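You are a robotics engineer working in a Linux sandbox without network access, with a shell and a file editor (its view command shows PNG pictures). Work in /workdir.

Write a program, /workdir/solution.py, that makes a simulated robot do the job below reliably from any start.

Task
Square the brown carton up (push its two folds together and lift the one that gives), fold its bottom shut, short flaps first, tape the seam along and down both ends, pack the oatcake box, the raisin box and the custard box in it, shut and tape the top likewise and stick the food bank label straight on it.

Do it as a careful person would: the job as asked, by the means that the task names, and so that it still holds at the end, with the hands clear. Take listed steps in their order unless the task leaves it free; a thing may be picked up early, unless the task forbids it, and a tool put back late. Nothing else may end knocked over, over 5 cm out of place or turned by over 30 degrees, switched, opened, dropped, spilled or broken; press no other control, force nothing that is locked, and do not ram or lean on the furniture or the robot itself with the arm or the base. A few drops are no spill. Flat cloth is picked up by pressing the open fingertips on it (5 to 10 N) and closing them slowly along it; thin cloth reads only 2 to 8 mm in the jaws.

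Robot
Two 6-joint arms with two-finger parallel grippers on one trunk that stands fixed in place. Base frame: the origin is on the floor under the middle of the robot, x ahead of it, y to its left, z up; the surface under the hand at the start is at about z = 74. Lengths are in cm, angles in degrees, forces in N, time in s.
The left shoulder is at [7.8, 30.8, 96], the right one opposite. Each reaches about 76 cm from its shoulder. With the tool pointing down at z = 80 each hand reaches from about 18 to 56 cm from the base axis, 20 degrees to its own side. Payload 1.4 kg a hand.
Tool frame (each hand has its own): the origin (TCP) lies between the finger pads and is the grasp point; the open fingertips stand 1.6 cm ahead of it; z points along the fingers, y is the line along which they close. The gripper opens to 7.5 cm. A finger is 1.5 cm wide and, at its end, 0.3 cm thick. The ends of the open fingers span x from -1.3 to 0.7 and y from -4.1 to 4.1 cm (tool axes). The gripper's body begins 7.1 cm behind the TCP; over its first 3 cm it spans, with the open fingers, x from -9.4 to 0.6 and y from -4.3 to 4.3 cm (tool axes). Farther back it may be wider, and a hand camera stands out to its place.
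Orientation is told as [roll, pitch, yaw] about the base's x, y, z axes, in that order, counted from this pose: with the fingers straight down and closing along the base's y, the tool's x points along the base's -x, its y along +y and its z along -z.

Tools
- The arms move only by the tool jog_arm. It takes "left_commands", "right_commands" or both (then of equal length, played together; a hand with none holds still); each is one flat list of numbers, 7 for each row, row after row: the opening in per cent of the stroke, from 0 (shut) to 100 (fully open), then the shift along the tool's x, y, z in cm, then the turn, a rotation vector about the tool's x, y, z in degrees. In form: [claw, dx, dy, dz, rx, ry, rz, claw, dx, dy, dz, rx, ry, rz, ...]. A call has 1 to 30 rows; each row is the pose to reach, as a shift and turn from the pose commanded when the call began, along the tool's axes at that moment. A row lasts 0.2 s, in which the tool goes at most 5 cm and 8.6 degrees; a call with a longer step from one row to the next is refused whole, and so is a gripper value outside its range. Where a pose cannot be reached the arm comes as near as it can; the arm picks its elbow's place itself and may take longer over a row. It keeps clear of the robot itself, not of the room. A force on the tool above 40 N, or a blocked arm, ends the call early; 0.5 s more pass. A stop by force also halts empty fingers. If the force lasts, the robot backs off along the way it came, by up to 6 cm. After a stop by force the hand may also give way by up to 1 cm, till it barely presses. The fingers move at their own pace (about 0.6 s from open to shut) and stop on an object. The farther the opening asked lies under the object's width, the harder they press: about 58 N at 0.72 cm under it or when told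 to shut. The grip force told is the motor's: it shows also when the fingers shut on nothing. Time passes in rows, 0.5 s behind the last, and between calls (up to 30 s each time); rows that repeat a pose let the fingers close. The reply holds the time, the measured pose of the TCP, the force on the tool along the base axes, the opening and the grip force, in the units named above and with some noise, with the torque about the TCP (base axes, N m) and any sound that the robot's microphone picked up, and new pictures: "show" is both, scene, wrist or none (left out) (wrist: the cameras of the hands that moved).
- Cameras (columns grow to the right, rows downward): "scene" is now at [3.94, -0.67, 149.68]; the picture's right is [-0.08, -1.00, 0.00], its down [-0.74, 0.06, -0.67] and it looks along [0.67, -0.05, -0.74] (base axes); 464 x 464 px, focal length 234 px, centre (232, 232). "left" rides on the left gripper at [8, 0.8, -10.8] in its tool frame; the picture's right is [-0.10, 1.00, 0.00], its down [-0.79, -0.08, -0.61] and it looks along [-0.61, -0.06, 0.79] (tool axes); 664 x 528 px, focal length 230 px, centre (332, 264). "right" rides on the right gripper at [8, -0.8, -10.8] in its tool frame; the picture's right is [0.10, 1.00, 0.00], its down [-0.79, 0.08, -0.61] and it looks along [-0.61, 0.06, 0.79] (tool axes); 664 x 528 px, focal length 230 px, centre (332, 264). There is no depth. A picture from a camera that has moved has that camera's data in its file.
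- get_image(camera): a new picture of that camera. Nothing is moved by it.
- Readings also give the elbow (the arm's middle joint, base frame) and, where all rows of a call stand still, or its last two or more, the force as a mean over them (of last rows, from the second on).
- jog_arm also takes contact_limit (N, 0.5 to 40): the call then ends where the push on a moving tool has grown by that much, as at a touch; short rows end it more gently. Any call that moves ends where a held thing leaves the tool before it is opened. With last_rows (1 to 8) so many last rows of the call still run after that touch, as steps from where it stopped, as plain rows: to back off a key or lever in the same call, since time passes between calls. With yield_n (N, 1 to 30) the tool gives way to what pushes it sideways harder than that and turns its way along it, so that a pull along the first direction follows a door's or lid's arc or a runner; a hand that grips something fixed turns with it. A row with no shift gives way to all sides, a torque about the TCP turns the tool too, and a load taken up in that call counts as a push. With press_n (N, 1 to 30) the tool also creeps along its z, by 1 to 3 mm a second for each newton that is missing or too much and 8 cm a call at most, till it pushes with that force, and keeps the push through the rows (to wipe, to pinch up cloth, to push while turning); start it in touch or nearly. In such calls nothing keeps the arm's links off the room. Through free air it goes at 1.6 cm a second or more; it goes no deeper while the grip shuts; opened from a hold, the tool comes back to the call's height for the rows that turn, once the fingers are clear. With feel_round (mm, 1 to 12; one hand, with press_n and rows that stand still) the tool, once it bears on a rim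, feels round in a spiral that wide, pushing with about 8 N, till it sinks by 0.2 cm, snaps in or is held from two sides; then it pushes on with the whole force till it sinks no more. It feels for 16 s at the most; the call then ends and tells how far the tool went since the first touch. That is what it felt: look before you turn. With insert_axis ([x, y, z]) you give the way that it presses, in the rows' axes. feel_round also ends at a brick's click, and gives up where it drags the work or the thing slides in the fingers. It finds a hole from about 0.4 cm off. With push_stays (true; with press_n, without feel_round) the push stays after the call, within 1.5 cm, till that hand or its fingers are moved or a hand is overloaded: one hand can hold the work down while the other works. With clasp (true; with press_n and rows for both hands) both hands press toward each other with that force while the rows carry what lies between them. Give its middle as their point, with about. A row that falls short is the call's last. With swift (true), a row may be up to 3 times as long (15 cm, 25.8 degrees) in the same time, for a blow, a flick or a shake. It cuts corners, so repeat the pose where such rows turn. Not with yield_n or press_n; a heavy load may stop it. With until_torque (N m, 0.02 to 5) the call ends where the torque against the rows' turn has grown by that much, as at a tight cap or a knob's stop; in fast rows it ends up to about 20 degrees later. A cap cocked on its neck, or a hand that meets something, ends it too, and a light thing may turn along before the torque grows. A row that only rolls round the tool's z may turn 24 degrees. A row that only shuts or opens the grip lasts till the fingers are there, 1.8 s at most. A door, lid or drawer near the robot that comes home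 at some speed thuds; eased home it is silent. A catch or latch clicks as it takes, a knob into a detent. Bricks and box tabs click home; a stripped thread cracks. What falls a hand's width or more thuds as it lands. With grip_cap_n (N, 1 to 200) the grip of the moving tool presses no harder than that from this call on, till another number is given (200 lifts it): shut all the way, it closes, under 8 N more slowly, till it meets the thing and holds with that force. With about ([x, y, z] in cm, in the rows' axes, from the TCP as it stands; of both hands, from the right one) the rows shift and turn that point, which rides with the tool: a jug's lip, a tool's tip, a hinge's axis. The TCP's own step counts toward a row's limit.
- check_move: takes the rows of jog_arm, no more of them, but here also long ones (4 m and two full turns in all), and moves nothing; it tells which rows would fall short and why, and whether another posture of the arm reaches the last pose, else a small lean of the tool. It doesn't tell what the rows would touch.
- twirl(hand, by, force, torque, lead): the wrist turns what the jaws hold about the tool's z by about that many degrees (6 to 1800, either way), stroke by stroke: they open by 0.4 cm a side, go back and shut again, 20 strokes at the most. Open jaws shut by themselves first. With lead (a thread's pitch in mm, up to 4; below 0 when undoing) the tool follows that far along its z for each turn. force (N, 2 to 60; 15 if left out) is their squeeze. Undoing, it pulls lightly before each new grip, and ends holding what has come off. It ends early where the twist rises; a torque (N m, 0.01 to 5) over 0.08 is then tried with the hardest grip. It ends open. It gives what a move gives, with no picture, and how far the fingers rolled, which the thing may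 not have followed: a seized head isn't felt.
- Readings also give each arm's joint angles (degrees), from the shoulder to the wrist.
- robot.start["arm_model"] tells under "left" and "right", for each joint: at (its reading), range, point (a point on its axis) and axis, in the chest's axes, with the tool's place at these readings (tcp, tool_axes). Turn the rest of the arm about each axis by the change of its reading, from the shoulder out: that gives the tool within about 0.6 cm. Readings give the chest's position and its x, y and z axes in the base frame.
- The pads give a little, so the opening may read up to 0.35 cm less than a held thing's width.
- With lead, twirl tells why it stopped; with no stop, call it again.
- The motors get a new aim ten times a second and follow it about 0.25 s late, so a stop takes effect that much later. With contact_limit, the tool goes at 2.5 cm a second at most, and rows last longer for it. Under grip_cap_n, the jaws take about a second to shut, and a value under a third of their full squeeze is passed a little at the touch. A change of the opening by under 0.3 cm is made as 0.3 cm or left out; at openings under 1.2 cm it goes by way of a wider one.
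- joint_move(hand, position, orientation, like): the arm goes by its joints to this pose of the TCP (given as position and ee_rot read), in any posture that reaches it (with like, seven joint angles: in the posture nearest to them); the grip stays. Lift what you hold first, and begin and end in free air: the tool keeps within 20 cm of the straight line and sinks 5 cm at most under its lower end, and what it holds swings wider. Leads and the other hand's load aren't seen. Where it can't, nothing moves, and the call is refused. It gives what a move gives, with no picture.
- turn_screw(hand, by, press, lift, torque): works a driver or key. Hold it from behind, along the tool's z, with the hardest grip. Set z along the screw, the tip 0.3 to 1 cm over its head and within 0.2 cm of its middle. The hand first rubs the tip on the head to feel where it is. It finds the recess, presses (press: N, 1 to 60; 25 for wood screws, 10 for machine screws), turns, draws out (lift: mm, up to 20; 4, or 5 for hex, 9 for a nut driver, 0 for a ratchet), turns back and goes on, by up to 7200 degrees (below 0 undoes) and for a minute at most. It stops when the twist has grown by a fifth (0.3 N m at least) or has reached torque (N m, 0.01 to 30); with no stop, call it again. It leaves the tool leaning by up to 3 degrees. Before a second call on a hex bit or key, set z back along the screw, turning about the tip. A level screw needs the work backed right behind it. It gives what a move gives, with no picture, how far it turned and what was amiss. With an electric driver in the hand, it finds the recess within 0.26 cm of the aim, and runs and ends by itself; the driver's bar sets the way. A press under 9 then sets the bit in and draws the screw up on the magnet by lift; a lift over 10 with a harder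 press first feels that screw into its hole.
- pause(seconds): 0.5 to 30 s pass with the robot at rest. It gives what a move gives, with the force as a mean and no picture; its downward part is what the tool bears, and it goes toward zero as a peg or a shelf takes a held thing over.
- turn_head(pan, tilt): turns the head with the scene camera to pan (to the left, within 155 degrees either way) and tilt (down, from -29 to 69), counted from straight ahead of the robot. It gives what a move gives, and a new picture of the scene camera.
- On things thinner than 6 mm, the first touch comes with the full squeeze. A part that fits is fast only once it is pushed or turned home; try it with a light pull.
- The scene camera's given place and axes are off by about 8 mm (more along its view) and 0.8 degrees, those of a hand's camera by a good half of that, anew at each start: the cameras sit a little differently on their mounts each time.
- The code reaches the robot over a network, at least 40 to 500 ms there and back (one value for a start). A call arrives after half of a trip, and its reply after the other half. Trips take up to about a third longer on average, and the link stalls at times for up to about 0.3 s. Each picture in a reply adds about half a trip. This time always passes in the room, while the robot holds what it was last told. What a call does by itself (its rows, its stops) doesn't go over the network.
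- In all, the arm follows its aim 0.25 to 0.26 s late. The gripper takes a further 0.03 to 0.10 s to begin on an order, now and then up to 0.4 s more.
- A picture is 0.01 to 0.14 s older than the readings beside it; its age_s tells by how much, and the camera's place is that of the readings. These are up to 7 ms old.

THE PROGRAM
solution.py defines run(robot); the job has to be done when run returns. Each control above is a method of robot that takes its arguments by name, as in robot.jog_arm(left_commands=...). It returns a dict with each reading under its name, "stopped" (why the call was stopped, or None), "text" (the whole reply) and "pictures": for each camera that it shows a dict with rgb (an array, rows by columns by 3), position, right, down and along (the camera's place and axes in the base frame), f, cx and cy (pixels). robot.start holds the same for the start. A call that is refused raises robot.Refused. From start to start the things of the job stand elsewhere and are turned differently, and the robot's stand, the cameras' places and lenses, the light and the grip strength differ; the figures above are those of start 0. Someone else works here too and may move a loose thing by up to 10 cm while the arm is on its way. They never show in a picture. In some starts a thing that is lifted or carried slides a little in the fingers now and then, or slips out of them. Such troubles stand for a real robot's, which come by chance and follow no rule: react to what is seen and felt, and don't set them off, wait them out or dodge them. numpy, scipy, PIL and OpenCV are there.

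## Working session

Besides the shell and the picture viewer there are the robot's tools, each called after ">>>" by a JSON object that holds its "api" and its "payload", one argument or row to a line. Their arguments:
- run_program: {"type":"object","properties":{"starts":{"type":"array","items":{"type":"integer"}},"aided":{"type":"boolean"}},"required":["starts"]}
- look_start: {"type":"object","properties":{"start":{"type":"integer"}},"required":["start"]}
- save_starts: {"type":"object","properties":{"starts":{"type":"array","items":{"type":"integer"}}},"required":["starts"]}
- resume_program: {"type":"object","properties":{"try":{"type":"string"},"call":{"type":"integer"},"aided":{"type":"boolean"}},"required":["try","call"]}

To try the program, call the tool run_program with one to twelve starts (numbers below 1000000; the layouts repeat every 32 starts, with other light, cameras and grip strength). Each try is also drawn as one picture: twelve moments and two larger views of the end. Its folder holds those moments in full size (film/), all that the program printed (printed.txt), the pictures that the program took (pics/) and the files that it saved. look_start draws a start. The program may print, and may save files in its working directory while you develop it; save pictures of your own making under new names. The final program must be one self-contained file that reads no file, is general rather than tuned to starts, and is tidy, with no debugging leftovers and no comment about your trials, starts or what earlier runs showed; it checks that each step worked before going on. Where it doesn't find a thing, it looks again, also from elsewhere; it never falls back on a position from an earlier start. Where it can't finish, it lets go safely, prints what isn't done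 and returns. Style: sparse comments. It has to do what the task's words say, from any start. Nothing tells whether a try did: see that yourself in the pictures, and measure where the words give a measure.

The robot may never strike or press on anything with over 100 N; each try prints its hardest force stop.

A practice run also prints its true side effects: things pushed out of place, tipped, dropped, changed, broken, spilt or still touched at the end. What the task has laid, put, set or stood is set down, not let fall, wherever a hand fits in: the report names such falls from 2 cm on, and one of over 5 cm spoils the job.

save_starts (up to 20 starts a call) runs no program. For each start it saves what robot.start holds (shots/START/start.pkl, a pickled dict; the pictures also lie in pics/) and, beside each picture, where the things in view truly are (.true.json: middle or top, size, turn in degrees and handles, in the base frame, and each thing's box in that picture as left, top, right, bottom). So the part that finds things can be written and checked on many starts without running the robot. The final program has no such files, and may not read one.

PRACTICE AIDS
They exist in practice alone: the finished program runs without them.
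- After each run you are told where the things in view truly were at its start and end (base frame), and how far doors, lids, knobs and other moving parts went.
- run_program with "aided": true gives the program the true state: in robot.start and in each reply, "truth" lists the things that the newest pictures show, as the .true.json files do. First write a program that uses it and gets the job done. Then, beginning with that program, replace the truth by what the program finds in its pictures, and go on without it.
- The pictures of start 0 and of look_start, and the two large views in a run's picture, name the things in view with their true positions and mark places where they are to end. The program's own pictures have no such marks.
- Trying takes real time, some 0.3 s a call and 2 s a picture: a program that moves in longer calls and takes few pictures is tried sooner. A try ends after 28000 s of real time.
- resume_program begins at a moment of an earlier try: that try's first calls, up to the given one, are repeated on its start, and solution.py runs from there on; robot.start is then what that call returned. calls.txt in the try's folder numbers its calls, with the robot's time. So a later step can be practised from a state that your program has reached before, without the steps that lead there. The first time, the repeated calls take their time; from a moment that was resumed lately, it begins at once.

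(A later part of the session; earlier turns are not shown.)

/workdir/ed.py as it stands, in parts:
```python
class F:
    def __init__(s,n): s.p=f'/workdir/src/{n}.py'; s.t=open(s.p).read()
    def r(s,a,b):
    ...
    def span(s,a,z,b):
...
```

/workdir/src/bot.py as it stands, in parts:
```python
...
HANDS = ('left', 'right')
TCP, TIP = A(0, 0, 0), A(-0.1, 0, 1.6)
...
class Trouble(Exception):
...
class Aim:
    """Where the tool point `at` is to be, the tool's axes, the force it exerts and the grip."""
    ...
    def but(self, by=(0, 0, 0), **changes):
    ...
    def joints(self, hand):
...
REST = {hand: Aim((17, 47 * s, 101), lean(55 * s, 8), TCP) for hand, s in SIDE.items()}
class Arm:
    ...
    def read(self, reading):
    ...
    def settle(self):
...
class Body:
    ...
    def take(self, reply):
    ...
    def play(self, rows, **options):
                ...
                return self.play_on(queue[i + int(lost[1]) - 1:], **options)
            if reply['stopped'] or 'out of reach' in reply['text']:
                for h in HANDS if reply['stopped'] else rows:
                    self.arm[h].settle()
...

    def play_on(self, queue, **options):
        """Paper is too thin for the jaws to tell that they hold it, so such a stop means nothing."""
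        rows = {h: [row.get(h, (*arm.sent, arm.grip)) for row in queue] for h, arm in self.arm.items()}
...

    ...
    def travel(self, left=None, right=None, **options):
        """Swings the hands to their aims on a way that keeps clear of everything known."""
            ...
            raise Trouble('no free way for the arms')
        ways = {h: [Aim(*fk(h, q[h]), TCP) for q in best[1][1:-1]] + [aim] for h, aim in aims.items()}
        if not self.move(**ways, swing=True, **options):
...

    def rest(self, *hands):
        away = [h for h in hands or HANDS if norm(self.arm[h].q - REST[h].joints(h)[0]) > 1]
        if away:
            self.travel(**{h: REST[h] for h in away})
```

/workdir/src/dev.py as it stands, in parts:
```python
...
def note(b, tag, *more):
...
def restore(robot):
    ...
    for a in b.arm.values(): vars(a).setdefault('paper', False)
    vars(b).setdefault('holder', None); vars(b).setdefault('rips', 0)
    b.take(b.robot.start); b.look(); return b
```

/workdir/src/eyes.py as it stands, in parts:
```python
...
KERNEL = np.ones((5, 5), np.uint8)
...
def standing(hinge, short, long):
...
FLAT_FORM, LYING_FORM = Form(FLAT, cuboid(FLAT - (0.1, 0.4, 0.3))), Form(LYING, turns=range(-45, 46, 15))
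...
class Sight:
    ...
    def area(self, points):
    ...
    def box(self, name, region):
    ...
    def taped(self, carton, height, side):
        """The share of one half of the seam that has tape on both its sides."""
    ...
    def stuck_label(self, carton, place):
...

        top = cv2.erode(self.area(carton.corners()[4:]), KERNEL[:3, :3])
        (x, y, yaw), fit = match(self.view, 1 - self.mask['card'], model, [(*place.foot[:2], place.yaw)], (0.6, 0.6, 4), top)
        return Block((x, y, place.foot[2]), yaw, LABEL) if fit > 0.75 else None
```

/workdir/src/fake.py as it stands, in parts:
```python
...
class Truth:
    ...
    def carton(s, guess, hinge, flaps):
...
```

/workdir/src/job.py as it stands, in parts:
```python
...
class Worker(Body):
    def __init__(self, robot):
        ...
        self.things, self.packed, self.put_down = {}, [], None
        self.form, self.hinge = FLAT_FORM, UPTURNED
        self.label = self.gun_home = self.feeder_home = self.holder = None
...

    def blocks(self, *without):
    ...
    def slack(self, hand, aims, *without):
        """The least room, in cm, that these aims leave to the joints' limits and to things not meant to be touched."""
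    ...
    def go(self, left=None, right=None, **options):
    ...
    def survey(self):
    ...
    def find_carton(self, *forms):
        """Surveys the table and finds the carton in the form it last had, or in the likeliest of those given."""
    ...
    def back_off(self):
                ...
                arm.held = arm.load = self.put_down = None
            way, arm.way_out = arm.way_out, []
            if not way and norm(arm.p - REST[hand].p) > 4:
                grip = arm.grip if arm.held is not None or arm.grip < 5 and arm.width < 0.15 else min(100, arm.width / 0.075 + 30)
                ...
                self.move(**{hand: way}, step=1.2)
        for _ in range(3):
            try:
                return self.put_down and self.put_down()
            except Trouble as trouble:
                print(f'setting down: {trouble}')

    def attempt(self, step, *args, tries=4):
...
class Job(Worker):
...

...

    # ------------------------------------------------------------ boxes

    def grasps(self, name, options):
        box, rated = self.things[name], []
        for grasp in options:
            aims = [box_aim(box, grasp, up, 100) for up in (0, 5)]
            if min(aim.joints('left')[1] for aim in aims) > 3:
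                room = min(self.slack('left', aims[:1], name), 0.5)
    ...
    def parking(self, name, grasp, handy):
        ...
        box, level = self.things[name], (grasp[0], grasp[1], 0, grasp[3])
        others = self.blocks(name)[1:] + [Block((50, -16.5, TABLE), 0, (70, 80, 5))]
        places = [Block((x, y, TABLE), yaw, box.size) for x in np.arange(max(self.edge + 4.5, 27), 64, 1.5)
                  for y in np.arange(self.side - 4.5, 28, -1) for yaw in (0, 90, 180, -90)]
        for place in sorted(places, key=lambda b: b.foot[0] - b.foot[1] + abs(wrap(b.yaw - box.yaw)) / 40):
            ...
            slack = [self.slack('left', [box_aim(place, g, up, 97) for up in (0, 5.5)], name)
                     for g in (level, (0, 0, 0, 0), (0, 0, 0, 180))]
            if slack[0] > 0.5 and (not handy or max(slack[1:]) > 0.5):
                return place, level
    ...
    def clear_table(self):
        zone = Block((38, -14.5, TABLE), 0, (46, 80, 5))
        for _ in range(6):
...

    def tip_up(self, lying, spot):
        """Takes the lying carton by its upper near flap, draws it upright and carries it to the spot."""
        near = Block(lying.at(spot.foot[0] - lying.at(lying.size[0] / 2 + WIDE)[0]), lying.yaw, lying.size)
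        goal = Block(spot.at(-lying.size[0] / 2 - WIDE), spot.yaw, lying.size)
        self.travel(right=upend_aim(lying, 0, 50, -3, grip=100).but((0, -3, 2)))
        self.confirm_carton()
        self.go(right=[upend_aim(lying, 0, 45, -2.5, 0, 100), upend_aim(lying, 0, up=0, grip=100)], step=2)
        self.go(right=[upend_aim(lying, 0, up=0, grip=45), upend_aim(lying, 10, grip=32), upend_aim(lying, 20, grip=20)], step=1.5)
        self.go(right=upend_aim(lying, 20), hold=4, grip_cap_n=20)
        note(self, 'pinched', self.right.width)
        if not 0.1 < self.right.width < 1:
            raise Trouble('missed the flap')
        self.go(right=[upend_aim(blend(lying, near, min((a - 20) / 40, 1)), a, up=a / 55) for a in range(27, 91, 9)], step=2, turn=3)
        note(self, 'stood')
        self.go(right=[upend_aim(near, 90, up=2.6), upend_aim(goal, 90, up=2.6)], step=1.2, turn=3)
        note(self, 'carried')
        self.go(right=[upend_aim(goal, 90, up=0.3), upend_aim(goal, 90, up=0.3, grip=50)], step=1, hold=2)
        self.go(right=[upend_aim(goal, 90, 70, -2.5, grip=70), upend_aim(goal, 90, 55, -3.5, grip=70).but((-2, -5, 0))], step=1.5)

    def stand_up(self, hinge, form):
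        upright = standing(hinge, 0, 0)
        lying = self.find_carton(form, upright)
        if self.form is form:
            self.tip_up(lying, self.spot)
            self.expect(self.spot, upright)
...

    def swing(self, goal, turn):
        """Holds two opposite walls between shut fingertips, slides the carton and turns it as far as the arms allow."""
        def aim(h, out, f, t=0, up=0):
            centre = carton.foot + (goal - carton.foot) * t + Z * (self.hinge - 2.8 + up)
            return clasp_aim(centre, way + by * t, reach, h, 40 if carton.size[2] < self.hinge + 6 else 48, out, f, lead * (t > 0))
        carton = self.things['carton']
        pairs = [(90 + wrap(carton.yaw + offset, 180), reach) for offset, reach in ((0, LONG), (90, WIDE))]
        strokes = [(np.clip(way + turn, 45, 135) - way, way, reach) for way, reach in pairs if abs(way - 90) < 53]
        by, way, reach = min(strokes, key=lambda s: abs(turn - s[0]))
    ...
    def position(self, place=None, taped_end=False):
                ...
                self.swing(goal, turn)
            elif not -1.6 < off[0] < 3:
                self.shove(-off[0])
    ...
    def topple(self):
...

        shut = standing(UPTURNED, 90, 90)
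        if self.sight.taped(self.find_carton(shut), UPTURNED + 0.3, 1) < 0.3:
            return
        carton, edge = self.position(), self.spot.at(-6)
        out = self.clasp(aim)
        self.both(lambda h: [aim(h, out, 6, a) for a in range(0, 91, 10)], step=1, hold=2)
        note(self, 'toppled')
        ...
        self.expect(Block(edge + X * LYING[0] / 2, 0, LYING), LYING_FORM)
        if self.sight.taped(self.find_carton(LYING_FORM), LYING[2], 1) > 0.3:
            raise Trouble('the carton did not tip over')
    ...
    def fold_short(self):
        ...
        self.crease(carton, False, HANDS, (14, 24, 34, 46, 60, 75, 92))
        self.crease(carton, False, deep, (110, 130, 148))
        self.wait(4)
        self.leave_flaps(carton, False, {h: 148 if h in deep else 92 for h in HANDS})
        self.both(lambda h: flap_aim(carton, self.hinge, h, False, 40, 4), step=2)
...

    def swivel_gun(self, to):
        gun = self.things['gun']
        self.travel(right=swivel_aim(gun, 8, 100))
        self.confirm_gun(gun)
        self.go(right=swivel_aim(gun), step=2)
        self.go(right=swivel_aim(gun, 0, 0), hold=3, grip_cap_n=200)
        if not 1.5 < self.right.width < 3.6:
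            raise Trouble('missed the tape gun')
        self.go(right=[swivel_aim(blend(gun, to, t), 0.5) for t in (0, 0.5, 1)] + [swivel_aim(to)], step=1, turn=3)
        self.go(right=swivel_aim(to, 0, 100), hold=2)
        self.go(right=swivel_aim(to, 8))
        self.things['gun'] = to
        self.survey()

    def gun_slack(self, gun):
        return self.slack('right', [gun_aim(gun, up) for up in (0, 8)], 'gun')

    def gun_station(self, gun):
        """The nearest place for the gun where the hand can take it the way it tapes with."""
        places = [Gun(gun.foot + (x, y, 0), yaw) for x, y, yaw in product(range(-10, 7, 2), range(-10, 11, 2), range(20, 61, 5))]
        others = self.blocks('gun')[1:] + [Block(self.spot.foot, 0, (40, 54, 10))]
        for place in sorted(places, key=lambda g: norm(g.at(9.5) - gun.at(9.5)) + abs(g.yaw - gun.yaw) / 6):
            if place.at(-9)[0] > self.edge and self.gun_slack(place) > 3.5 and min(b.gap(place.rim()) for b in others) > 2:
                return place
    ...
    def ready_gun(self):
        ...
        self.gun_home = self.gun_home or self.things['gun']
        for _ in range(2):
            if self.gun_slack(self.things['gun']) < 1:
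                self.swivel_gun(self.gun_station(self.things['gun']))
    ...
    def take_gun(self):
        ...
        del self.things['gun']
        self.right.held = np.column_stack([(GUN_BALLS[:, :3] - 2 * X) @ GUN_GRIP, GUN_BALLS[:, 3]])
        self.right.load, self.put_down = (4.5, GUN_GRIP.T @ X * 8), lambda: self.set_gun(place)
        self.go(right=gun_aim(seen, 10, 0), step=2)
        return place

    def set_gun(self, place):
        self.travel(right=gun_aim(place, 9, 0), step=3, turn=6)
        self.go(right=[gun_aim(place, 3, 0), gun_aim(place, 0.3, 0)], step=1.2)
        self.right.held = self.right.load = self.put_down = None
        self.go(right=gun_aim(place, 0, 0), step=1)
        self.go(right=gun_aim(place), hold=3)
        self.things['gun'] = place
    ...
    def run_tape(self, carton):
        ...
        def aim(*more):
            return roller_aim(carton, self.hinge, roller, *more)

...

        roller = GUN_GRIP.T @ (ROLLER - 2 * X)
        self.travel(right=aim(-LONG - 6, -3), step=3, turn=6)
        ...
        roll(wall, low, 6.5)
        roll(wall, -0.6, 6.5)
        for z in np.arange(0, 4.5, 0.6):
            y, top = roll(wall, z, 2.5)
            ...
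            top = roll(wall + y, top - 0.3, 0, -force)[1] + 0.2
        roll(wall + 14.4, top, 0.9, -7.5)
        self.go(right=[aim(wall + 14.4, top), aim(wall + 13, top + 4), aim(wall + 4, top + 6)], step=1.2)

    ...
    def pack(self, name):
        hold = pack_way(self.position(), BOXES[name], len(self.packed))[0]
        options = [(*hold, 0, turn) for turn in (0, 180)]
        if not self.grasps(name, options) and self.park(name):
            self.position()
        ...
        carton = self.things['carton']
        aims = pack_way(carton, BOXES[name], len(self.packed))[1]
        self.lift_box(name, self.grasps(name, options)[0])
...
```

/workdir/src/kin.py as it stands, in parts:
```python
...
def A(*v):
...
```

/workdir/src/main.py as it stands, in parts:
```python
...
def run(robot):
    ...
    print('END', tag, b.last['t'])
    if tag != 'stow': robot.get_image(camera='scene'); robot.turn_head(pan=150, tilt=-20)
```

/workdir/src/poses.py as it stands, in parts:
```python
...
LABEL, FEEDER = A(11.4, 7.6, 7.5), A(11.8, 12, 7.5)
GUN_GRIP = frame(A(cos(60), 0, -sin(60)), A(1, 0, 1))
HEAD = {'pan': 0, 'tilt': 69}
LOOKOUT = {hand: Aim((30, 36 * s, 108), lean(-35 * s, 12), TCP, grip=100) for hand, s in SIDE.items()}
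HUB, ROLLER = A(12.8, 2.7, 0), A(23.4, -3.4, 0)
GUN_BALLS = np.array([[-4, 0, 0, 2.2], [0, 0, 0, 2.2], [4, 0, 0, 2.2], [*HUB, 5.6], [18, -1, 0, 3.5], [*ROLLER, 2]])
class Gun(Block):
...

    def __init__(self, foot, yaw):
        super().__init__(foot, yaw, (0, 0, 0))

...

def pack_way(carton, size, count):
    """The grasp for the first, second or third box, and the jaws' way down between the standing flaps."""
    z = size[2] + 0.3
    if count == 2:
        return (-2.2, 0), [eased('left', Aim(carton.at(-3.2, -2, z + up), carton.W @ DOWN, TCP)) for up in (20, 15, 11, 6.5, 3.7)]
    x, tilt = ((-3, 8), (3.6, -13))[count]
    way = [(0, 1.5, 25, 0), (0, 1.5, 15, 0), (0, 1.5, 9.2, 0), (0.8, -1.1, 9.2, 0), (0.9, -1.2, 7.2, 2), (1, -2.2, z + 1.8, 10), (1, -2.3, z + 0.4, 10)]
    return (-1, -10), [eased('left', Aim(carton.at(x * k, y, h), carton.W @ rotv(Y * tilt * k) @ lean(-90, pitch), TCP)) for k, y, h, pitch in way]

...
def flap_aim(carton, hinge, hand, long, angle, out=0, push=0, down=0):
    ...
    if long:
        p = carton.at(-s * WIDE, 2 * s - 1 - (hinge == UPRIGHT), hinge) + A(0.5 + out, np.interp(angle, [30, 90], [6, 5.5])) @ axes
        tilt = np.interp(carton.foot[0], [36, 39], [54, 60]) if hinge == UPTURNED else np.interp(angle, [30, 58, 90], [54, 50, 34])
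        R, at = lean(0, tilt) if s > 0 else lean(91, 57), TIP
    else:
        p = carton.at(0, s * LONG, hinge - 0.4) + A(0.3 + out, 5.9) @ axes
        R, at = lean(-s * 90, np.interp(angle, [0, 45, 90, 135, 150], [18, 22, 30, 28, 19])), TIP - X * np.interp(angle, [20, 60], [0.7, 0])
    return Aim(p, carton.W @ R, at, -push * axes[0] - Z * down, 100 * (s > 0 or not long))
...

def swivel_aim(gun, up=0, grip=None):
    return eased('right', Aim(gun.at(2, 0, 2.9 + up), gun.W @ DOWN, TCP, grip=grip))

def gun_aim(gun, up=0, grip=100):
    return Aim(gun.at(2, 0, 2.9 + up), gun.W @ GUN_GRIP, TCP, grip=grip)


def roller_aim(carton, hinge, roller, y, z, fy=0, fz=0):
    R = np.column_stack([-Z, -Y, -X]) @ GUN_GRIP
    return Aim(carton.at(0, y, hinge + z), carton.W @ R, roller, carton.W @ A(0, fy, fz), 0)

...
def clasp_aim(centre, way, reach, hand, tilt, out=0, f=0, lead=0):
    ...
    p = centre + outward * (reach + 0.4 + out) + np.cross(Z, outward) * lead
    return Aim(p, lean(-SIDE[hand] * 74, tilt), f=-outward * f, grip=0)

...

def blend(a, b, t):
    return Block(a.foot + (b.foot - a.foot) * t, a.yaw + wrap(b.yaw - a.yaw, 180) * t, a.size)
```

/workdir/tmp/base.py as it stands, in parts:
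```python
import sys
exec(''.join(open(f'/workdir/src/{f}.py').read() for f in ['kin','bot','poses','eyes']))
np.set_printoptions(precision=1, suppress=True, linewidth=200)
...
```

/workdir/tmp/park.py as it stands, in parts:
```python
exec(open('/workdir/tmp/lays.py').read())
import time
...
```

```bash
cd /workdir && cat ed.py && python3 - <<'E'
import sys; sys.path.insert(0,'/workdir')
from ed import F
b=F('bot')
b.r("[Aim(*fk(h, q[h]), TCP) for q in best[1][1:-1]]","[Aim(*fk(h, q[h]), TCP, grip=aim.grip) for q in best[1][1:-1]]")
b.r("""            if reply['stopped'] or 'out of reach' in reply['text']:
                for h in HANDS if reply['stopped'] else rows:""","""            short = re.findall(r'short by ([\\d.]+) cm and ([\\d.]+) degrees', reply['text'])
            if reply['stopped'] or any(float(cm) > 1 or float(degrees) > 5 for cm, degrees in short):
                for h in HANDS if reply['stopped'] else rows:""")
b.r("""        if away:
            self.travel(**{h: REST[h] for h in away})
""","""        if away:
            self.travel(**{h: REST[h] for h in away})
        for h in away:
            self.align(self.arm[h])

    def align(self, arm):
        \"\"\"Gives the robot a whole pose again if the rows, which are relative, have drifted off it.\"\"\"
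        if span(arm.sent, (arm.p, arm.R), 1.2, 2.5) > 1:
            note(self, 'align', arm.hand, arm.sent[0] - arm.p, logr(arm.sent[1].T @ arm.R))
            try:
                self.take(self.robot.joint_move(hand=arm.hand, position=arm.sent[0].tolist(), orientation=to_rpy(arm.sent[1]).tolist(),
                                                like=np.insert(arm.q, 2, 0).tolist()))
            except self.robot.Refused:
                arm.settle()
            note(self, 'align', arm.hand, arm.sent[0] - arm.p, logr(arm.sent[1].T @ arm.R))
""")
p=F('poses')
p.r("GUN_GRIP = frame","HOLDS = {'oatcake box': (-1, -10), 'raisin box': (0, -10), 'custard box': (-2.2, 0)}\nGUN_GRIP = frame")
p.r("HUB, ROLLER = A(12.8, 2.7, 0), A(23.4, -3.4, 0)","HANDLE, HUB, ROLLER = A(2.3, 0, -0.8), A(12.8, 2.7, 0), A(23.4, -3.4, 0)")
p.r('''    """The grasp for the first, second or third box, and the jaws' way down between the standing flaps."""''','''    """The jaws' way down between the standing flaps, for the first, second or third box."""''')
p.r("return (-2.2, 0), [eased","return [eased")
p.r("return (-1, -10), [eased","return [eased")
p.r("def pack_way(","def pack_grasps(name):\n    return [(*HOLDS[name], 0, turn) for turn in (0, 180)]\n\n\ndef pack_way(")
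p.r("return Aim(gun.at(2, 0, 2.9 + up), gun.W @ GUN_GRIP","return Aim(gun.at(*HANDLE) + Z * (2.9 + up), gun.W @ GUN_GRIP")
p.r("""def roller_aim(carton, hinge, roller, y, z, fy=0, fz=0):""","""def roller_aim(carton, hinge, roller, x, y, z, fy=0, fz=0):""")
p.r("Aim(carton.at(0, y, hinge + z), carton.W @ R, roller","Aim(carton.at(x, y, hinge + z), carton.W @ R, roller")
p.r("""        p = carton.at(-s * WIDE, 2 * s - 1 - (hinge == UPRIGHT), hinge) + A(0.5 + out, np""","""        way = np.interp(carton.foot[0] + carton.yaw * 0.3 + hinge * 0.4, [47, 53], [91, 73])
        out += (s < 0) * 2.3 * cos(way) * max(1 - angle / 45, 0)
        p = carton.at(-s * WIDE, 2 * s - 1 - (hinge == UPRIGHT), hinge) + A(0.5 + out, np""")
p.r("else lean(91, 57), TIP","else lean(way, 57), TIP")
p.r("[0, 45, 90, 135, 150], [18, 22, 30, 28, 19]","[0, 45, 90, 135, 152], [18, 22, 30, 28, 18]")
p.r("""def swivel_aim(gun, up=0, grip=None):
    return eased('right', Aim(gun.at(2, 0, 2.9 + up), gun.W @ DOWN, TCP, grip=grip))""","""def swivel_aim(gun, turn, up=0, grip=None):
    return eased('right', Aim(gun.at(2, 0, 2.9 + up), gun.W @ lean(turn, 0), TCP, grip=grip))""")
p.r("    return Aim(p, lean(-SIDE[hand] * 74, tilt), f=-outward * f, grip=0)","    return eased(hand, Aim(p, lean(-SIDE[hand] * 74, tilt), f=-outward * f, grip=0))")
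e=F('eyes')
e.r("top = cv2.erode(self.area(carton.corners()[4:]), KERNEL[:3, :3])","top = self.area(Block(place.foot, place.yaw, (2 * WIDE - 1, 2 * LONG - 1.6, 0)).corners())")
e.r("return Block((x, y, place.foot[2]), yaw, LABEL) if fit > 0.75","return Block((x, y, place.foot[2]), yaw, LABEL) if fit > 0.65")
j=F('job')
j.r("""        others = self.blocks(name)[1:] + [Block((50, -16.5, TABLE), 0, (70, 80, 5))]
""","""        others = self.blocks(name)[1:] + [Block((50, self.verge - 42, TABLE), 0, (70, 80, 5))]
""")
j.r("np.arange(self.side - 4.5, 28, -1)","np.arange(self.side - 4.5, self.verge + 2.5, -1)")
j.r("""for g in (level, (0, 0, 0, 0), (0, 0, 0, 180))]""","""for g in (level, *pack_grasps(name))]""")
j.r("max(slack[1:]) > 0.5):","max(slack[1:]) > 1):")
j.r("zone = Block((38, -14.5, TABLE), 0, (46, 80, 5))","zone = Block((38, self.verge - 40, TABLE), 0, (46, 80, 5))")
j.r("""    # ------------------------------------------------------------ boxes
""","""    # ------------------------------------------------------------ boxes

    @property
    def verge(self):
        \"\"\"How far to the left the boxes have to lie to be out of the way.\"\"\"
        return min(25.5, self.side - 21)
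""")
j.r("""        hold = pack_way(self.position(), BOXES[name], len(self.packed))[0]
        options = [(*hold, 0, turn) for turn in (0, 180)]
""","""        self.position()
        options = pack_grasps(name)
""")
j.r("aims = pack_way(carton, BOXES[name], len(self.packed))[1]","aims = pack_way(carton, BOXES[name], len(self.packed))")
j.r("""        if self.sight.taped(self.find_carton(shut), UPTURNED + 0.3, 1) < 0.3:
            return
""","""        carton = self.find_carton(standing(UPTURNED, 90, 90))
        if self.sight.taped(carton, UPTURNED + 0.3, 1) < 0.3:
            return
""")
j.r("        shut = standing(UPTURNED, 90, 90)\n","")
j.r("""        if self.sight.taped(self.find_carton(LYING_FORM), LYING[2], 1) > 0.3:""","""        carton = self.find_carton(LYING_FORM)
        if self.sight.taped(carton, LYING[2], 1) > 0.3:""")
j.r("elif not -1.6 < off[0] < 3:","elif not -1.6 < off[0] < np.clip(42 - goal[0], 1.6, 3):")
j.r("(110, 130, 148))","(110, 130, 151))"); j.r("{h: 148 if h in deep","{h: 151 if h in deep")
j.r("(GUN_BALLS[:, :3] - 2 * X)","(GUN_BALLS[:, :3] - HANDLE)"); j.r("(ROLLER - 2 * X)","(ROLLER - HANDLE)")
j.r("""            return roller_aim(carton, self.hinge, roller, *more)""","""            return roller_aim(carton, self.hinge, roller, 0.6 * (1.7 - self.ride), *more)""")
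j.r("""        \"\"\"Lays tape up the right end wall and along the seam to just past its middle.\"\"\"""","""        \"\"\"Lays tape up the right end wall and along the seam to just past its middle.

        The height that the roller rides at, as read, also tells by how much the camera misjudges its distance.
        \"\"\"""")
j.r("""        roll(wall, -0.6, 6.5)
        for z in np.arange(0, 4.5, 0.6):""","""        roll(wall, self.ride - 2.4, 6.5)
        for z in np.arange(self.ride - 1.6, 4.5, 0.6):""")
j.r("        roll(wall + 14.4, top, 0.9, -7.5)\n","        self.ride = np.clip(top, 0.3, 2.4)\n        roll(wall + 14.4, top, 0.9, -7.5)\n")
j.r("self.form, self.hinge = FLAT_FORM, UPTURNED","self.form, self.hinge, self.ride = FLAT_FORM, UPTURNED, 1.1")
j.r("""        self.go(right=gun_aim(seen, 10, 0), step=2)
""","""        self.go(right=gun_aim(seen, 10, 0), step=2)
        note(self, 'gunup', 'red tape gun', self.right.p)
""")
j.r("""        self.go(right=[gun_aim(place, 3, 0), gun_aim(place, 0.3, 0)], step=1.2)
""","""        note(self, 'gundown', 'red tape gun', self.right.p, self.right.width)
        self.go(right=[gun_aim(place, 3, 0), gun_aim(place, 0.5, 0)], step=1.2)
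""")
j.r("self.go(right=gun_aim(place, 0, 0), step=1)\n        self.go(right=gun_aim(place), hold=3)","self.go(right=gun_aim(place, 0.2, 0), step=1)\n        self.go(right=gun_aim(place, 0.2), hold=3)")
j.span("    def swivel_gun(self, to):","    def gun_slack",'''    def swivel_gun(self, to):
        """Slides and turns the gun on the table toward a place, as far as the wrist allows."""
        def within_reach(t, turn):
            return all(swivel_aim(blend(gun, to, k, 360), turn).joints('right')[1] > 2 for k in np.linspace(0, t, 9))

        gun = self.things['gun']
        share, turn = next((way for way in product((1, 0.75, 0.5, 0.25), (0, 180)) if within_reach(*way)), (0, 0))
        if not share:
            raise Trouble('the tape gun is out of reach')
        way = [blend(gun, to, t, 360) for t in np.linspace(0, share, 5)]
        self.travel(right=swivel_aim(gun, turn, 8, 100))
        self.confirm_gun(gun)
        self.go(right=swivel_aim(gun, turn), step=2)
        self.go(right=swivel_aim(gun, turn, 0, 0), hold=3, grip_cap_n=200)
        if not 1.5 < self.right.width < 3.6:
            raise Trouble('missed the tape gun')
        self.go(right=[swivel_aim(place, turn, 0.5) for place in way] + [swivel_aim(way[-1], turn)], step=1, turn=3)
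        self.go(right=swivel_aim(way[-1], turn, 0, 100), hold=2)
        self.go(right=swivel_aim(way[-1], turn, 8))
        self.things['gun'] = way[-1]
        self.survey()

''')
p.r("""def blend(a, b, t):
    return Block(a.foot + (b.foot - a.foot) * t, a.yaw + wrap(b.yaw - a.yaw, 180) * t, a.size)""","""def blend(a, b, t, period=180):
    return type(a)(a.foot + (b.foot - a.foot) * t, a.yaw + wrap(b.yaw - a.yaw, period) * t, a.size)""")
p.r("""    def __init__(self, foot, yaw):
        super().__init__(foot, yaw, (0, 0, 0))""","""    def __init__(self, foot, yaw, size=(0, 0, 0)):
        super().__init__(foot, yaw, size)""")
j.r("        for _ in range(2):\n            if self.gun_slack","        for _ in range(4):\n            if self.gun_slack")
j.span("    def tip_up(self, lying, spot):","    def stand_up",'''    def tip_up(self, lying, spot):
        """Takes the lying carton by its upper near flap, draws it upright and carries it to the spot."""
        near = Block(lying.at(spot.foot[0] - lying.at(lying.size[0] / 2 + WIDE)[0]), lying.yaw, lying.size)
        goal = Block(spot.at(-lying.size[0] / 2 - WIDE), spot.yaw, lying.size)
        way = [upend_aim(lying, 0, 50, -3, grip=100).but((0, -3, 2)), upend_aim(lying, 0, 45, -2.5, 0, 100), upend_aim(lying, 0, up=0, grip=100)]
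        self.travel(right=way[0])
        self.confirm_carton()
        self.right.way_out, self.right.loose = way[::-1], True
        self.go(right=way[1:], step=2)
        self.go(right=[upend_aim(lying, 0, up=0, grip=45), upend_aim(lying, 10, grip=32), upend_aim(lying, 20, grip=20)], step=1.5)
        self.go(right=upend_aim(lying, 20), hold=4, grip_cap_n=20)
        note(self, 'pinched', self.right.width)
        if not 0.1 < self.right.width < 1:
            raise Trouble('missed the flap')
        self.right.way_out, self.right.loose = [upend_aim(near, 70, 55, -4, grip=100)], False
        self.go(right=[upend_aim(blend(lying, near, min((a - 20) / 40, 1)), a, up=a / 55) for a in range(27, 91, 9)], step=2, turn=3)
        note(self, 'stood')
        self.right.way_out = []
        self.go(right=[upend_aim(near, 90, up=2.6), upend_aim(goal, 90, up=2.6)], step=1.2, turn=3)
        note(self, 'carried')
        self.go(right=[upend_aim(goal, 90, up=0.3), upend_aim(goal, 90, up=0.3, grip=50)], step=1, hold=2)
        self.go(right=[upend_aim(goal, 90, 70, -2.5, grip=70), upend_aim(goal, 90, 55, -3.5, grip=70).but((-2, -5, 0))], step=1.5)

''')
j.r("""        if self.form is form:
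            self.tip_up(lying, self.spot)""","""        for _ in range(3):
            if self.form is form and (abs(lying.yaw) > 20 or self.slack('right', [upend_aim(lying, 0, up=0, grip=100)], 'carton') < -0.5):
                self.swing(A(max(43, self.edge + 14), -4, TABLE), -lying.yaw, True)
                lying = self.find_carton(form, upright)
        if self.form is form:
            self.tip_up(lying, self.spot)""")
j.r("    def swing(self, goal, turn):","    def swing(self, goal, turn, lying=False):")
j.r("* t + Z * (self.hinge - 2.8 + up)","* t + Z * ((LYING[2] if lying else self.hinge) - 2.8 + up)")
j.r("for offset, reach in ((0, LONG), (90, WIDE))]\n","for offset, reach in ((0, LONG), (90, WIDE))[:2 - lying]]\n")
j.r("for way, reach in pairs if abs(way - 90) < 53]","for way, reach in pairs if abs(way - 90) < 53 or lying]")
j.r("            way, arm.way_out = arm.way_out, []\n            if not way","            way, arm.way_out, arm.loose = arm.way_out, [], arm.loose and self.holder is not None\n            if not way")
import re
for f in ('bot','job','dev'):
    s=open(f'/workdir/src/{f}.py').read(); s=s.replace('.paper','.loose').replace("'paper'","'loose'").replace("Paper is too thin for the jaws to tell that they hold it, so such a stop means nothing.","The jaws can't tell whether they hold paper or loose card, so such a stop means nothing."); open(f'/workdir/src/{f}.py','w').write(s)
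F('dev').r("vars(b).setdefault('rips', 0)","vars(b).setdefault('ride', 1.1)")
E
sed -i 's/hold=pack_way.*options=.*$/options=pack_grasps(n)/' tmp/park.py; python3 tmp/park.py | grep -E "^(1|2|4|17|18|25|26|30|31) |FAIL"; grep -n "gun" runs/101_start5/printed.txt | head -3;  grep -o '"name": "[^"]*gun[^"]*"' shots/*/pics/*true.json | cut -d: -f3 | sort | uniq -c
```

```text
class F:
    def __init__(s,n): s.p=f'/workdir/src/{n}.py'; s.t=open(s.p).read()
    def r(s,a,b):
        assert s.t.count(a)==1,(s.t.count(a),a); s.t=s.t.replace(a,b); return s.w()
    def span(s,a,z,b):
        i=s.t.index(a); j=s.t.index(z,i+1); s.t=s.t[:i]+b+s.t[j:]; return s.w()
    def w(s): open(s.p,'w').write(s.t); return s
1 oat(0,0,0,0)>37,32,-90 rai(0,10,0,0)>46,34,90 cus(0,-50,0,0)>55,32,90 | 1.5 1.3 3.5 0s
2 cus(0,0,0,0)>28,46,0 rai(0,0,0,0)>27,34,90 oat(0,0,0,180)>40,42,90 | 2.1 4.6 1.1 1s
4 oat(0,0,0,0)>33,36,90 cus(0,-40,0,0)>45,40,0 rai(0,-20,0,0)>43,32,0 | 1.5 1.3 10.5 1s
17 cus(0,-20,0,0)>32,40,0 oat(0,0,0,180)>32,32,180 rai(0,0,0,180)>44,38,90 | 1.3 1.5 3.5 1s
18 oat(0,0,0,0)>27,42,90 cus(2,0,0,180)>36,42,90 rai(0,0,0,0)>45,44,90 | 1.3 1.3 13.5 1s
25 oat(0,0,0,0)>27,51,90 cus(0,0,0,0)>36,52,90 rai(0,0,0,0)>27,36,-90 | 1.3 4.5 13.6 1s
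26 cus(0,-40,0,0)>40,40,0 oat(0,0,0,0)>42,32,0 rai(0,-20,0,0)>54,40,0 | 1.3 3.9 11.7 0s
30 oat(0,0,0,0)>37,42,90 rai(0,0,0,180)>46,44,90 | 1.5 10.5 cus(2,20,24,180)>37,42,90 14.6 0s
31 rai(-2,10,8,180)>37,34,90 oat(0,-10,0,0)>46,32,-90 cus(0,-40,0,0)>55,32,-90 | 1.3 9.6 3.8 0s
2:tape_end: the tape gun sits askew in the hand
     54  "red tape gun"
```

```bash
cd /workdir && sed -i "s/    if tag != 'stow': robot.get_image/    robot.get_image/" src/main.py && python3 mk.py tries=3 loud=align,done
```

```text
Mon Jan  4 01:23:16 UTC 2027
```

>>> {"api": "run_program", "payload": {
  "starts": [1,2,5,8,17,18,21,25,26,29,30,31],
  "aided": true
}}

```text
start 1: the program ran to its end; ended at 274 s after 139 calls; force stops 0; side effects: none; picture: runs/104_start1/film.png
truly, at the start (base frame, cm): brown carton middle [52.0, -22.5, 74.2], turned -90.0 degrees; oatcake box middle [39.8, 3.3, 76.0], turned 114.0 degrees; brown carton inside top [47.5, -22.5, 81.8], turned -90.0 degrees; raisin box middle [51.0, 0.0, 75.8], turned -94.0 degrees; custard box middle [62.3, -0.7, 76.1], turned -52.0 degrees; food bank label middle [74.0, -10.0, 81.5], turned -90.0 degrees; brown carton left bottom flap middle [43.5, -19.0, 74.8], turned to 0.0 degrees (shut 90.0, open 0.0); brown carton front bottom flap middle [43.1, -22.5, 74.2], turned to 0.0 degrees (shut 90.0, open 0.0); brown carton back bottom flap middle [43.1, -37.5, 75.1], turned to 0.0 degrees (shut 90.0, open 0.0); brown carton left wall middle [52.0, -19.0, 74.8], turned to 2.0 degrees (shut 90.0, open 0.0); brown carton back wall middle [52.0, -37.5, 75.1], turned to 178.0 degrees (shut 90.0, open 0.0); brown carton left top flap middle [60.5, -19.0, 74.8], turned to 0.0 degrees (shut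 90.0, open 0.0); brown carton front top flap middle [60.9, -22.5, 74.2], turned to 0.0 degrees (shut 90.0, open 0.0); brown carton back top flap middle [60.9, -37.5, 75.1], turned to 0.0 degrees (shut 90.0, open 0.0)
truly, at the end (base frame, cm): brown carton middle [50.8, -18.3, 74.2], turned -91.0 degrees; oatcake box middle [36.1, 31.3, 76.0], turned 92.0 degrees; brown carton inside top [46.4, -18.3, 81.9], turned -91.0 degrees; custard box middle [54.5, 30.9, 76.1], turned -89.0 degrees; food bank label middle [74.0, -10.0, 81.5], turned -90.0 degrees; brown carton front bottom flap middle [41.9, -18.2, 74.2], turned to -0.0 degrees (shut 90.0, open 0.0); brown carton left bottom flap middle [42.4, -14.7, 74.8], turned to 0.4 degrees (shut 90.0, open 0.0); brown carton left wall middle [50.9, -14.8, 74.8], turned to 2.0 degrees (shut 90.0, open 0.0); brown carton right bottom flap middle [42.1, -36.7, 74.4], turned to -0.0 degrees (shut 90.0, open 0.0); brown carton back bottom flap middle [41.7, -33.2, 75.1], turned to 0.0 degrees (shut 90.0, open 0.0); brown carton right wall middle [50.6, -36.9, 74.4], turned to 2.0 degrees (shut 90.0, open 0.0); brown carton back wall middle [50.6, -33.3, 75.1], turned to 178.0 degrees (shut 90.0, open 0.0); brown carton left top flap middle [59.4, -15.0, 74.8], turned to 0.0 degrees (shut 90.0, open 0.0); brown carton front top flap middle [59.7, -18.5, 74.2], turned to 0.0 degrees (shut 90.0, open 0.0); red tape gun middle [58.4, -59.6, 76.9], turned 10.0 degrees; brown carton right top flap middle [59.0, -37.0, 74.4], turned to 0.0 degrees (shut 90.0, open 0.0)
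truly, parts that move: brown carton left bottom flap turns from 90 (shut) to 0 (open) degrees: 0 at the start, -0.1 to 0.6 on the way, 0.4 at the end; brown carton front bottom flap turns from 90 (shut) to 0 (open) degrees: 0 at the start, 0 to 0.1 on the way, -0 at the end; brown carton back bottom flap turns from 90 (shut) to 0 (open) degrees: 0 at the start, 0 to 0 on the way, 0 at the end; brown carton left wall turns from 90 (shut) to 0 (open) degrees: 2 at the start, 2 to 2 on the way, 2 at the end; brown carton back wall turns from 90 (shut) to 0 (open) degrees: 178 at the start, 178 to 178 on the way, 178 at the end; brown carton left top flap turns from 90 (shut) to 0 (open) degrees: 0 at the start, 0 to 0 on the way, 0 at the end; brown carton front top flap turns from 90 (shut) to 0 (open) degrees: 0 at the start, 0 to 0 on the way, 0 at the end; brown carton back top flap turns from 90 (shut) to 0 (open) degrees: 0 at the start, 0 to 0 on the way, 0 at the end
square_up: the fold did not come up
square_up: found no hold on the lower layer
square_up: found no hold on the lower layer
TROUBLE square found no hold on the lower layer 270.4
END square 270.4

start 2: the program ran to its end; ended at 269 s after 141 calls; force stops 0; side effects: none; picture: runs/104_start2/film.png
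truly, at the start (base frame, cm): brown carton middle [37.0, -12.5, 74.2], turned -90.0 degrees; oatcake box middle [26.3, 6.2, 76.0], turned -99.0 degrees; brown carton inside top [32.5, -12.5, 81.8], turned -90.0 degrees; raisin box middle [37.3, 6.3, 75.8], turned 72.0 degrees; custard box middle [48.2, 11.4, 76.1], turned -106.0 degrees; food bank label middle [59.0, 0.0, 81.5], turned -90.0 degrees; brown carton left bottom flap middle [28.5, -9.0, 74.8], turned to 0.0 degrees (shut 90.0, open 0.0); brown carton front bottom flap middle [28.1, -12.5, 74.2], turned to 0.0 degrees (shut 90.0, open 0.0); brown carton left wall middle [37.0, -9.0, 74.8], turned to 2.0 degrees (shut 90.0, open 0.0); brown carton back bottom flap middle [28.1, -27.5, 75.1], turned to 0.0 degrees (shut 90.0, open 0.0); brown carton back wall middle [37.0, -27.5, 75.1], turned to 178.0 degrees (shut 90.0, open 0.0); brown carton left top flap middle [45.5, -9.0, 74.8], turned to 0.0 degrees (shut 90.0, open 0.0); brown carton front top flap middle [45.9, -12.5, 74.2], turned to 0.0 degrees (shut 90.0, open 0.0); brown carton back top flap middle [45.9, -27.5, 75.1], turned to 0.0 degrees (shut 90.0, open 0.0); label feeder middle [61.6, 0.0, 77.7], turned -90.0 degrees; red tape gun middle [43.4, -49.6, 76.9], turned 10.0 degrees
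truly, at the end (base frame, cm): brown carton middle [44.1, -6.7, 74.2], turned -94.0 degrees; oatcake box middle [31.2, 36.6, 76.0], turned -4.0 degrees; brown carton inside top [39.7, -6.3, 81.9], turned -94.0 degrees; raisin box middle [41.5, 45.5, 75.8], turned -4.0 degrees; custard box middle [28.2, 45.3, 76.1], turned 176.0 degrees; food bank label middle [61.6, 0.0, 81.5], turned -91.0 degrees; brown carton front bottom flap middle [35.3, -6.0, 74.2], turned to -0.0 degrees (shut 90.0, open 0.0); brown carton left bottom flap middle [35.9, -2.5, 74.8], turned to 0.3 degrees (shut 90.0, open 0.0); brown carton back bottom flap middle [34.1, -20.9, 75.1], turned to 0.0 degrees (shut 90.0, open 0.0); brown carton left wall middle [44.4, -3.2, 74.8], turned to 2.0 degrees (shut 90.0, open 0.0); brown carton back wall middle [42.9, -21.6, 75.1], turned to 178.0 degrees (shut 90.0, open 0.0); brown carton left top flap middle [52.9, -3.8, 74.8], turned to 0.0 degrees (shut 90.0, open 0.0); brown carton front top flap middle [53.0, -7.4, 74.2], turned to 0.0 degrees (shut 90.0, open 0.0); brown carton back top flap middle [51.8, -22.3, 75.1], turned to 0.0 degrees (shut 90.0, open 0.0); red tape gun middle [43.4, -49.6, 76.9], turned 10.0 degrees; label feeder middle [64.2, 0.0, 77.7], turned -91.0 degrees
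truly, parts that move: brown carton left bottom flap turns from 90 (shut) to 0 (open) degrees: 0 at the start, 0 to 0.4 on the way, 0.3 at the end; brown carton front bottom flap turns from 90 (shut) to 0 (open) degrees: 0 at the start, -0.1 to 0.1 on the way, -0 at the end; brown carton left wall turns from 90 (shut) to 0 (open) degrees: 2 at the start, 2 to 2 on the way, 2 at the end; brown carton back bottom flap turns from 90 (shut) to 0 (open) degrees: 0 at the start, 0 to 0 on the way, 0 at the end; brown carton back wall turns from 90 (shut) to 0 (open) degrees: 178 at the start, 178 to 178 on the way, 178 at the end; brown carton left top flap turns from 90 (shut) to 0 (open) degrees: 0 at the start, 0 to 0 on the way, 0 at the end; brown carton front top flap turns from 90 (shut) to 0 (open) degrees: 0 at the start, 0 to 0 on the way, 0 at the end; brown carton back top flap turns from 90 (shut) to 0 (open) degrees: 0 at the start, 0 to 0 on the way, 0 at the end
square_up: the fold did not come up
square_up: the fold did not come up
square_up: the fold did not come up
TROUBLE square the fold did not come up 265.5
END square 265.5

start 5: the program ran to its end; ended at 323 s after 186 calls; force stops 0; side effects: none; picture: runs/104_start5/film.png
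truly, at the start (base frame, cm): brown carton middle [47.4, -6.6, 74.2], turned -93.0 degrees; oatcake box middle [38.2, 20.4, 76.0], turned -72.0 degrees; brown carton inside top [42.9, -6.4, 81.8], turned -93.0 degrees; raisin box middle [48.5, 13.3, 75.8], turned -81.0 degrees; custard box middle [50.9, 29.0, 76.1], turned -107.0 degrees; food bank label middle [61.1, 10.3, 81.5], turned -124.0 degrees; brown carton back bottom flap middle [37.7, -21.1, 75.1], turned to 0.0 degrees (shut 90.0, open 0.0); brown carton front bottom flap middle [38.5, -6.1, 74.2], turned to 0.0 degrees (shut 90.0, open 0.0); brown carton left bottom flap middle [39.1, -2.6, 74.8], turned to 0.0 degrees (shut 90.0, open 0.0); brown carton back wall middle [46.6, -21.6, 75.1], turned to 178.0 degrees (shut 90.0, open 0.0); brown carton left wall middle [47.6, -3.1, 74.8], turned to 2.0 degrees (shut 90.0, open 0.0); label feeder middle [63.3, 8.8, 77.7], turned -124.0 degrees; brown carton back top flap middle [55.5, -22.0, 75.1], turned to 0.0 degrees (shut 90.0, open 0.0); brown carton front top flap middle [56.3, -7.1, 74.2], turned to 0.0 degrees (shut 90.0, open 0.0); brown carton left top flap middle [56.1, -3.5, 74.8], turned to 0.0 degrees (shut 90.0, open 0.0)
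truly, at the end (base frame, cm): brown carton middle [45.6, -6.4, 74.2], turned -85.0 degrees; oatcake box middle [41.5, 46.1, 76.0], turned -92.0 degrees; brown carton inside top [41.1, -6.8, 81.9], turned -85.0 degrees; raisin box middle [32.5, 33.4, 75.8], turned -92.0 degrees; custard box middle [32.4, 47.4, 76.1], turned -91.0 degrees; food bank label middle [63.5, 8.7, 81.5], turned -125.0 degrees; brown carton front bottom flap middle [36.7, -7.2, 74.2], turned to -0.0 degrees (shut 90.0, open 0.0); brown carton left bottom flap middle [36.8, -3.7, 74.8], turned to 0.1 degrees (shut 90.0, open 0.0); brown carton back bottom flap middle [38.0, -22.1, 75.1], turned to 0.0 degrees (shut 90.0, open 0.0); brown carton left wall middle [45.3, -2.9, 74.8], turned to 2.0 degrees (shut 90.0, open 0.0); brown carton back wall middle [46.9, -21.4, 75.1], turned to 178.0 degrees (shut 90.0, open 0.0); brown carton left top flap middle [53.7, -2.2, 74.8], turned to 0.0 degrees (shut 90.0, open 0.0); brown carton front top flap middle [54.4, -5.7, 74.2], turned to 0.0 degrees (shut 90.0, open 0.0); brown carton back top flap middle [55.7, -20.6, 75.1], turned to 0.0 degrees (shut 90.0, open 0.0); red tape gun middle [55.2, -45.0, 76.9], turned 5.0 degrees; label feeder middle [65.6, 7.3, 77.7], turned -125.0 degrees
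truly, parts that move: brown carton back bottom flap turns from 90 (shut) to 0 (open) degrees: 0 at the start, 0 to 0 on the way, 0 at the end; brown carton front bottom flap turns from 90 (shut) to 0 (open) degrees: 0 at the start, -0.1 to 0.1 on the way, -0 at the end; brown carton left bottom flap turns from 90 (shut) to 0 (open) degrees: 0 at the start, 0 to 0.1 on the way, 0.1 at the end; brown carton back wall turns from 90 (shut) to 0 (open) degrees: 178 at the start, 178 to 178 on the way, 178 at the end; brown carton left wall turns from 90 (shut) to 0 (open) degrees: 2 at the start, 2 to 2 on the way, 2 at the end; brown carton back top flap turns from 90 (shut) to 0 (open) degrees: 0 at the start, 0 to 0 on the way, 0 at the end; brown carton front top flap turns from 90 (shut) to 0 (open) degrees: 0 at the start, 0 to 0 on the way, 0 at the end; brown carton left top flap turns from 90 (shut) to 0 (open) degrees: 0 at the start, 0 to 0 on the way, 0 at the end
square_up: the fold did not come up
square_up: the fold did not come up
square_up: the fold did not come up
TROUBLE square the fold did not come up 320.4
END square 320.4

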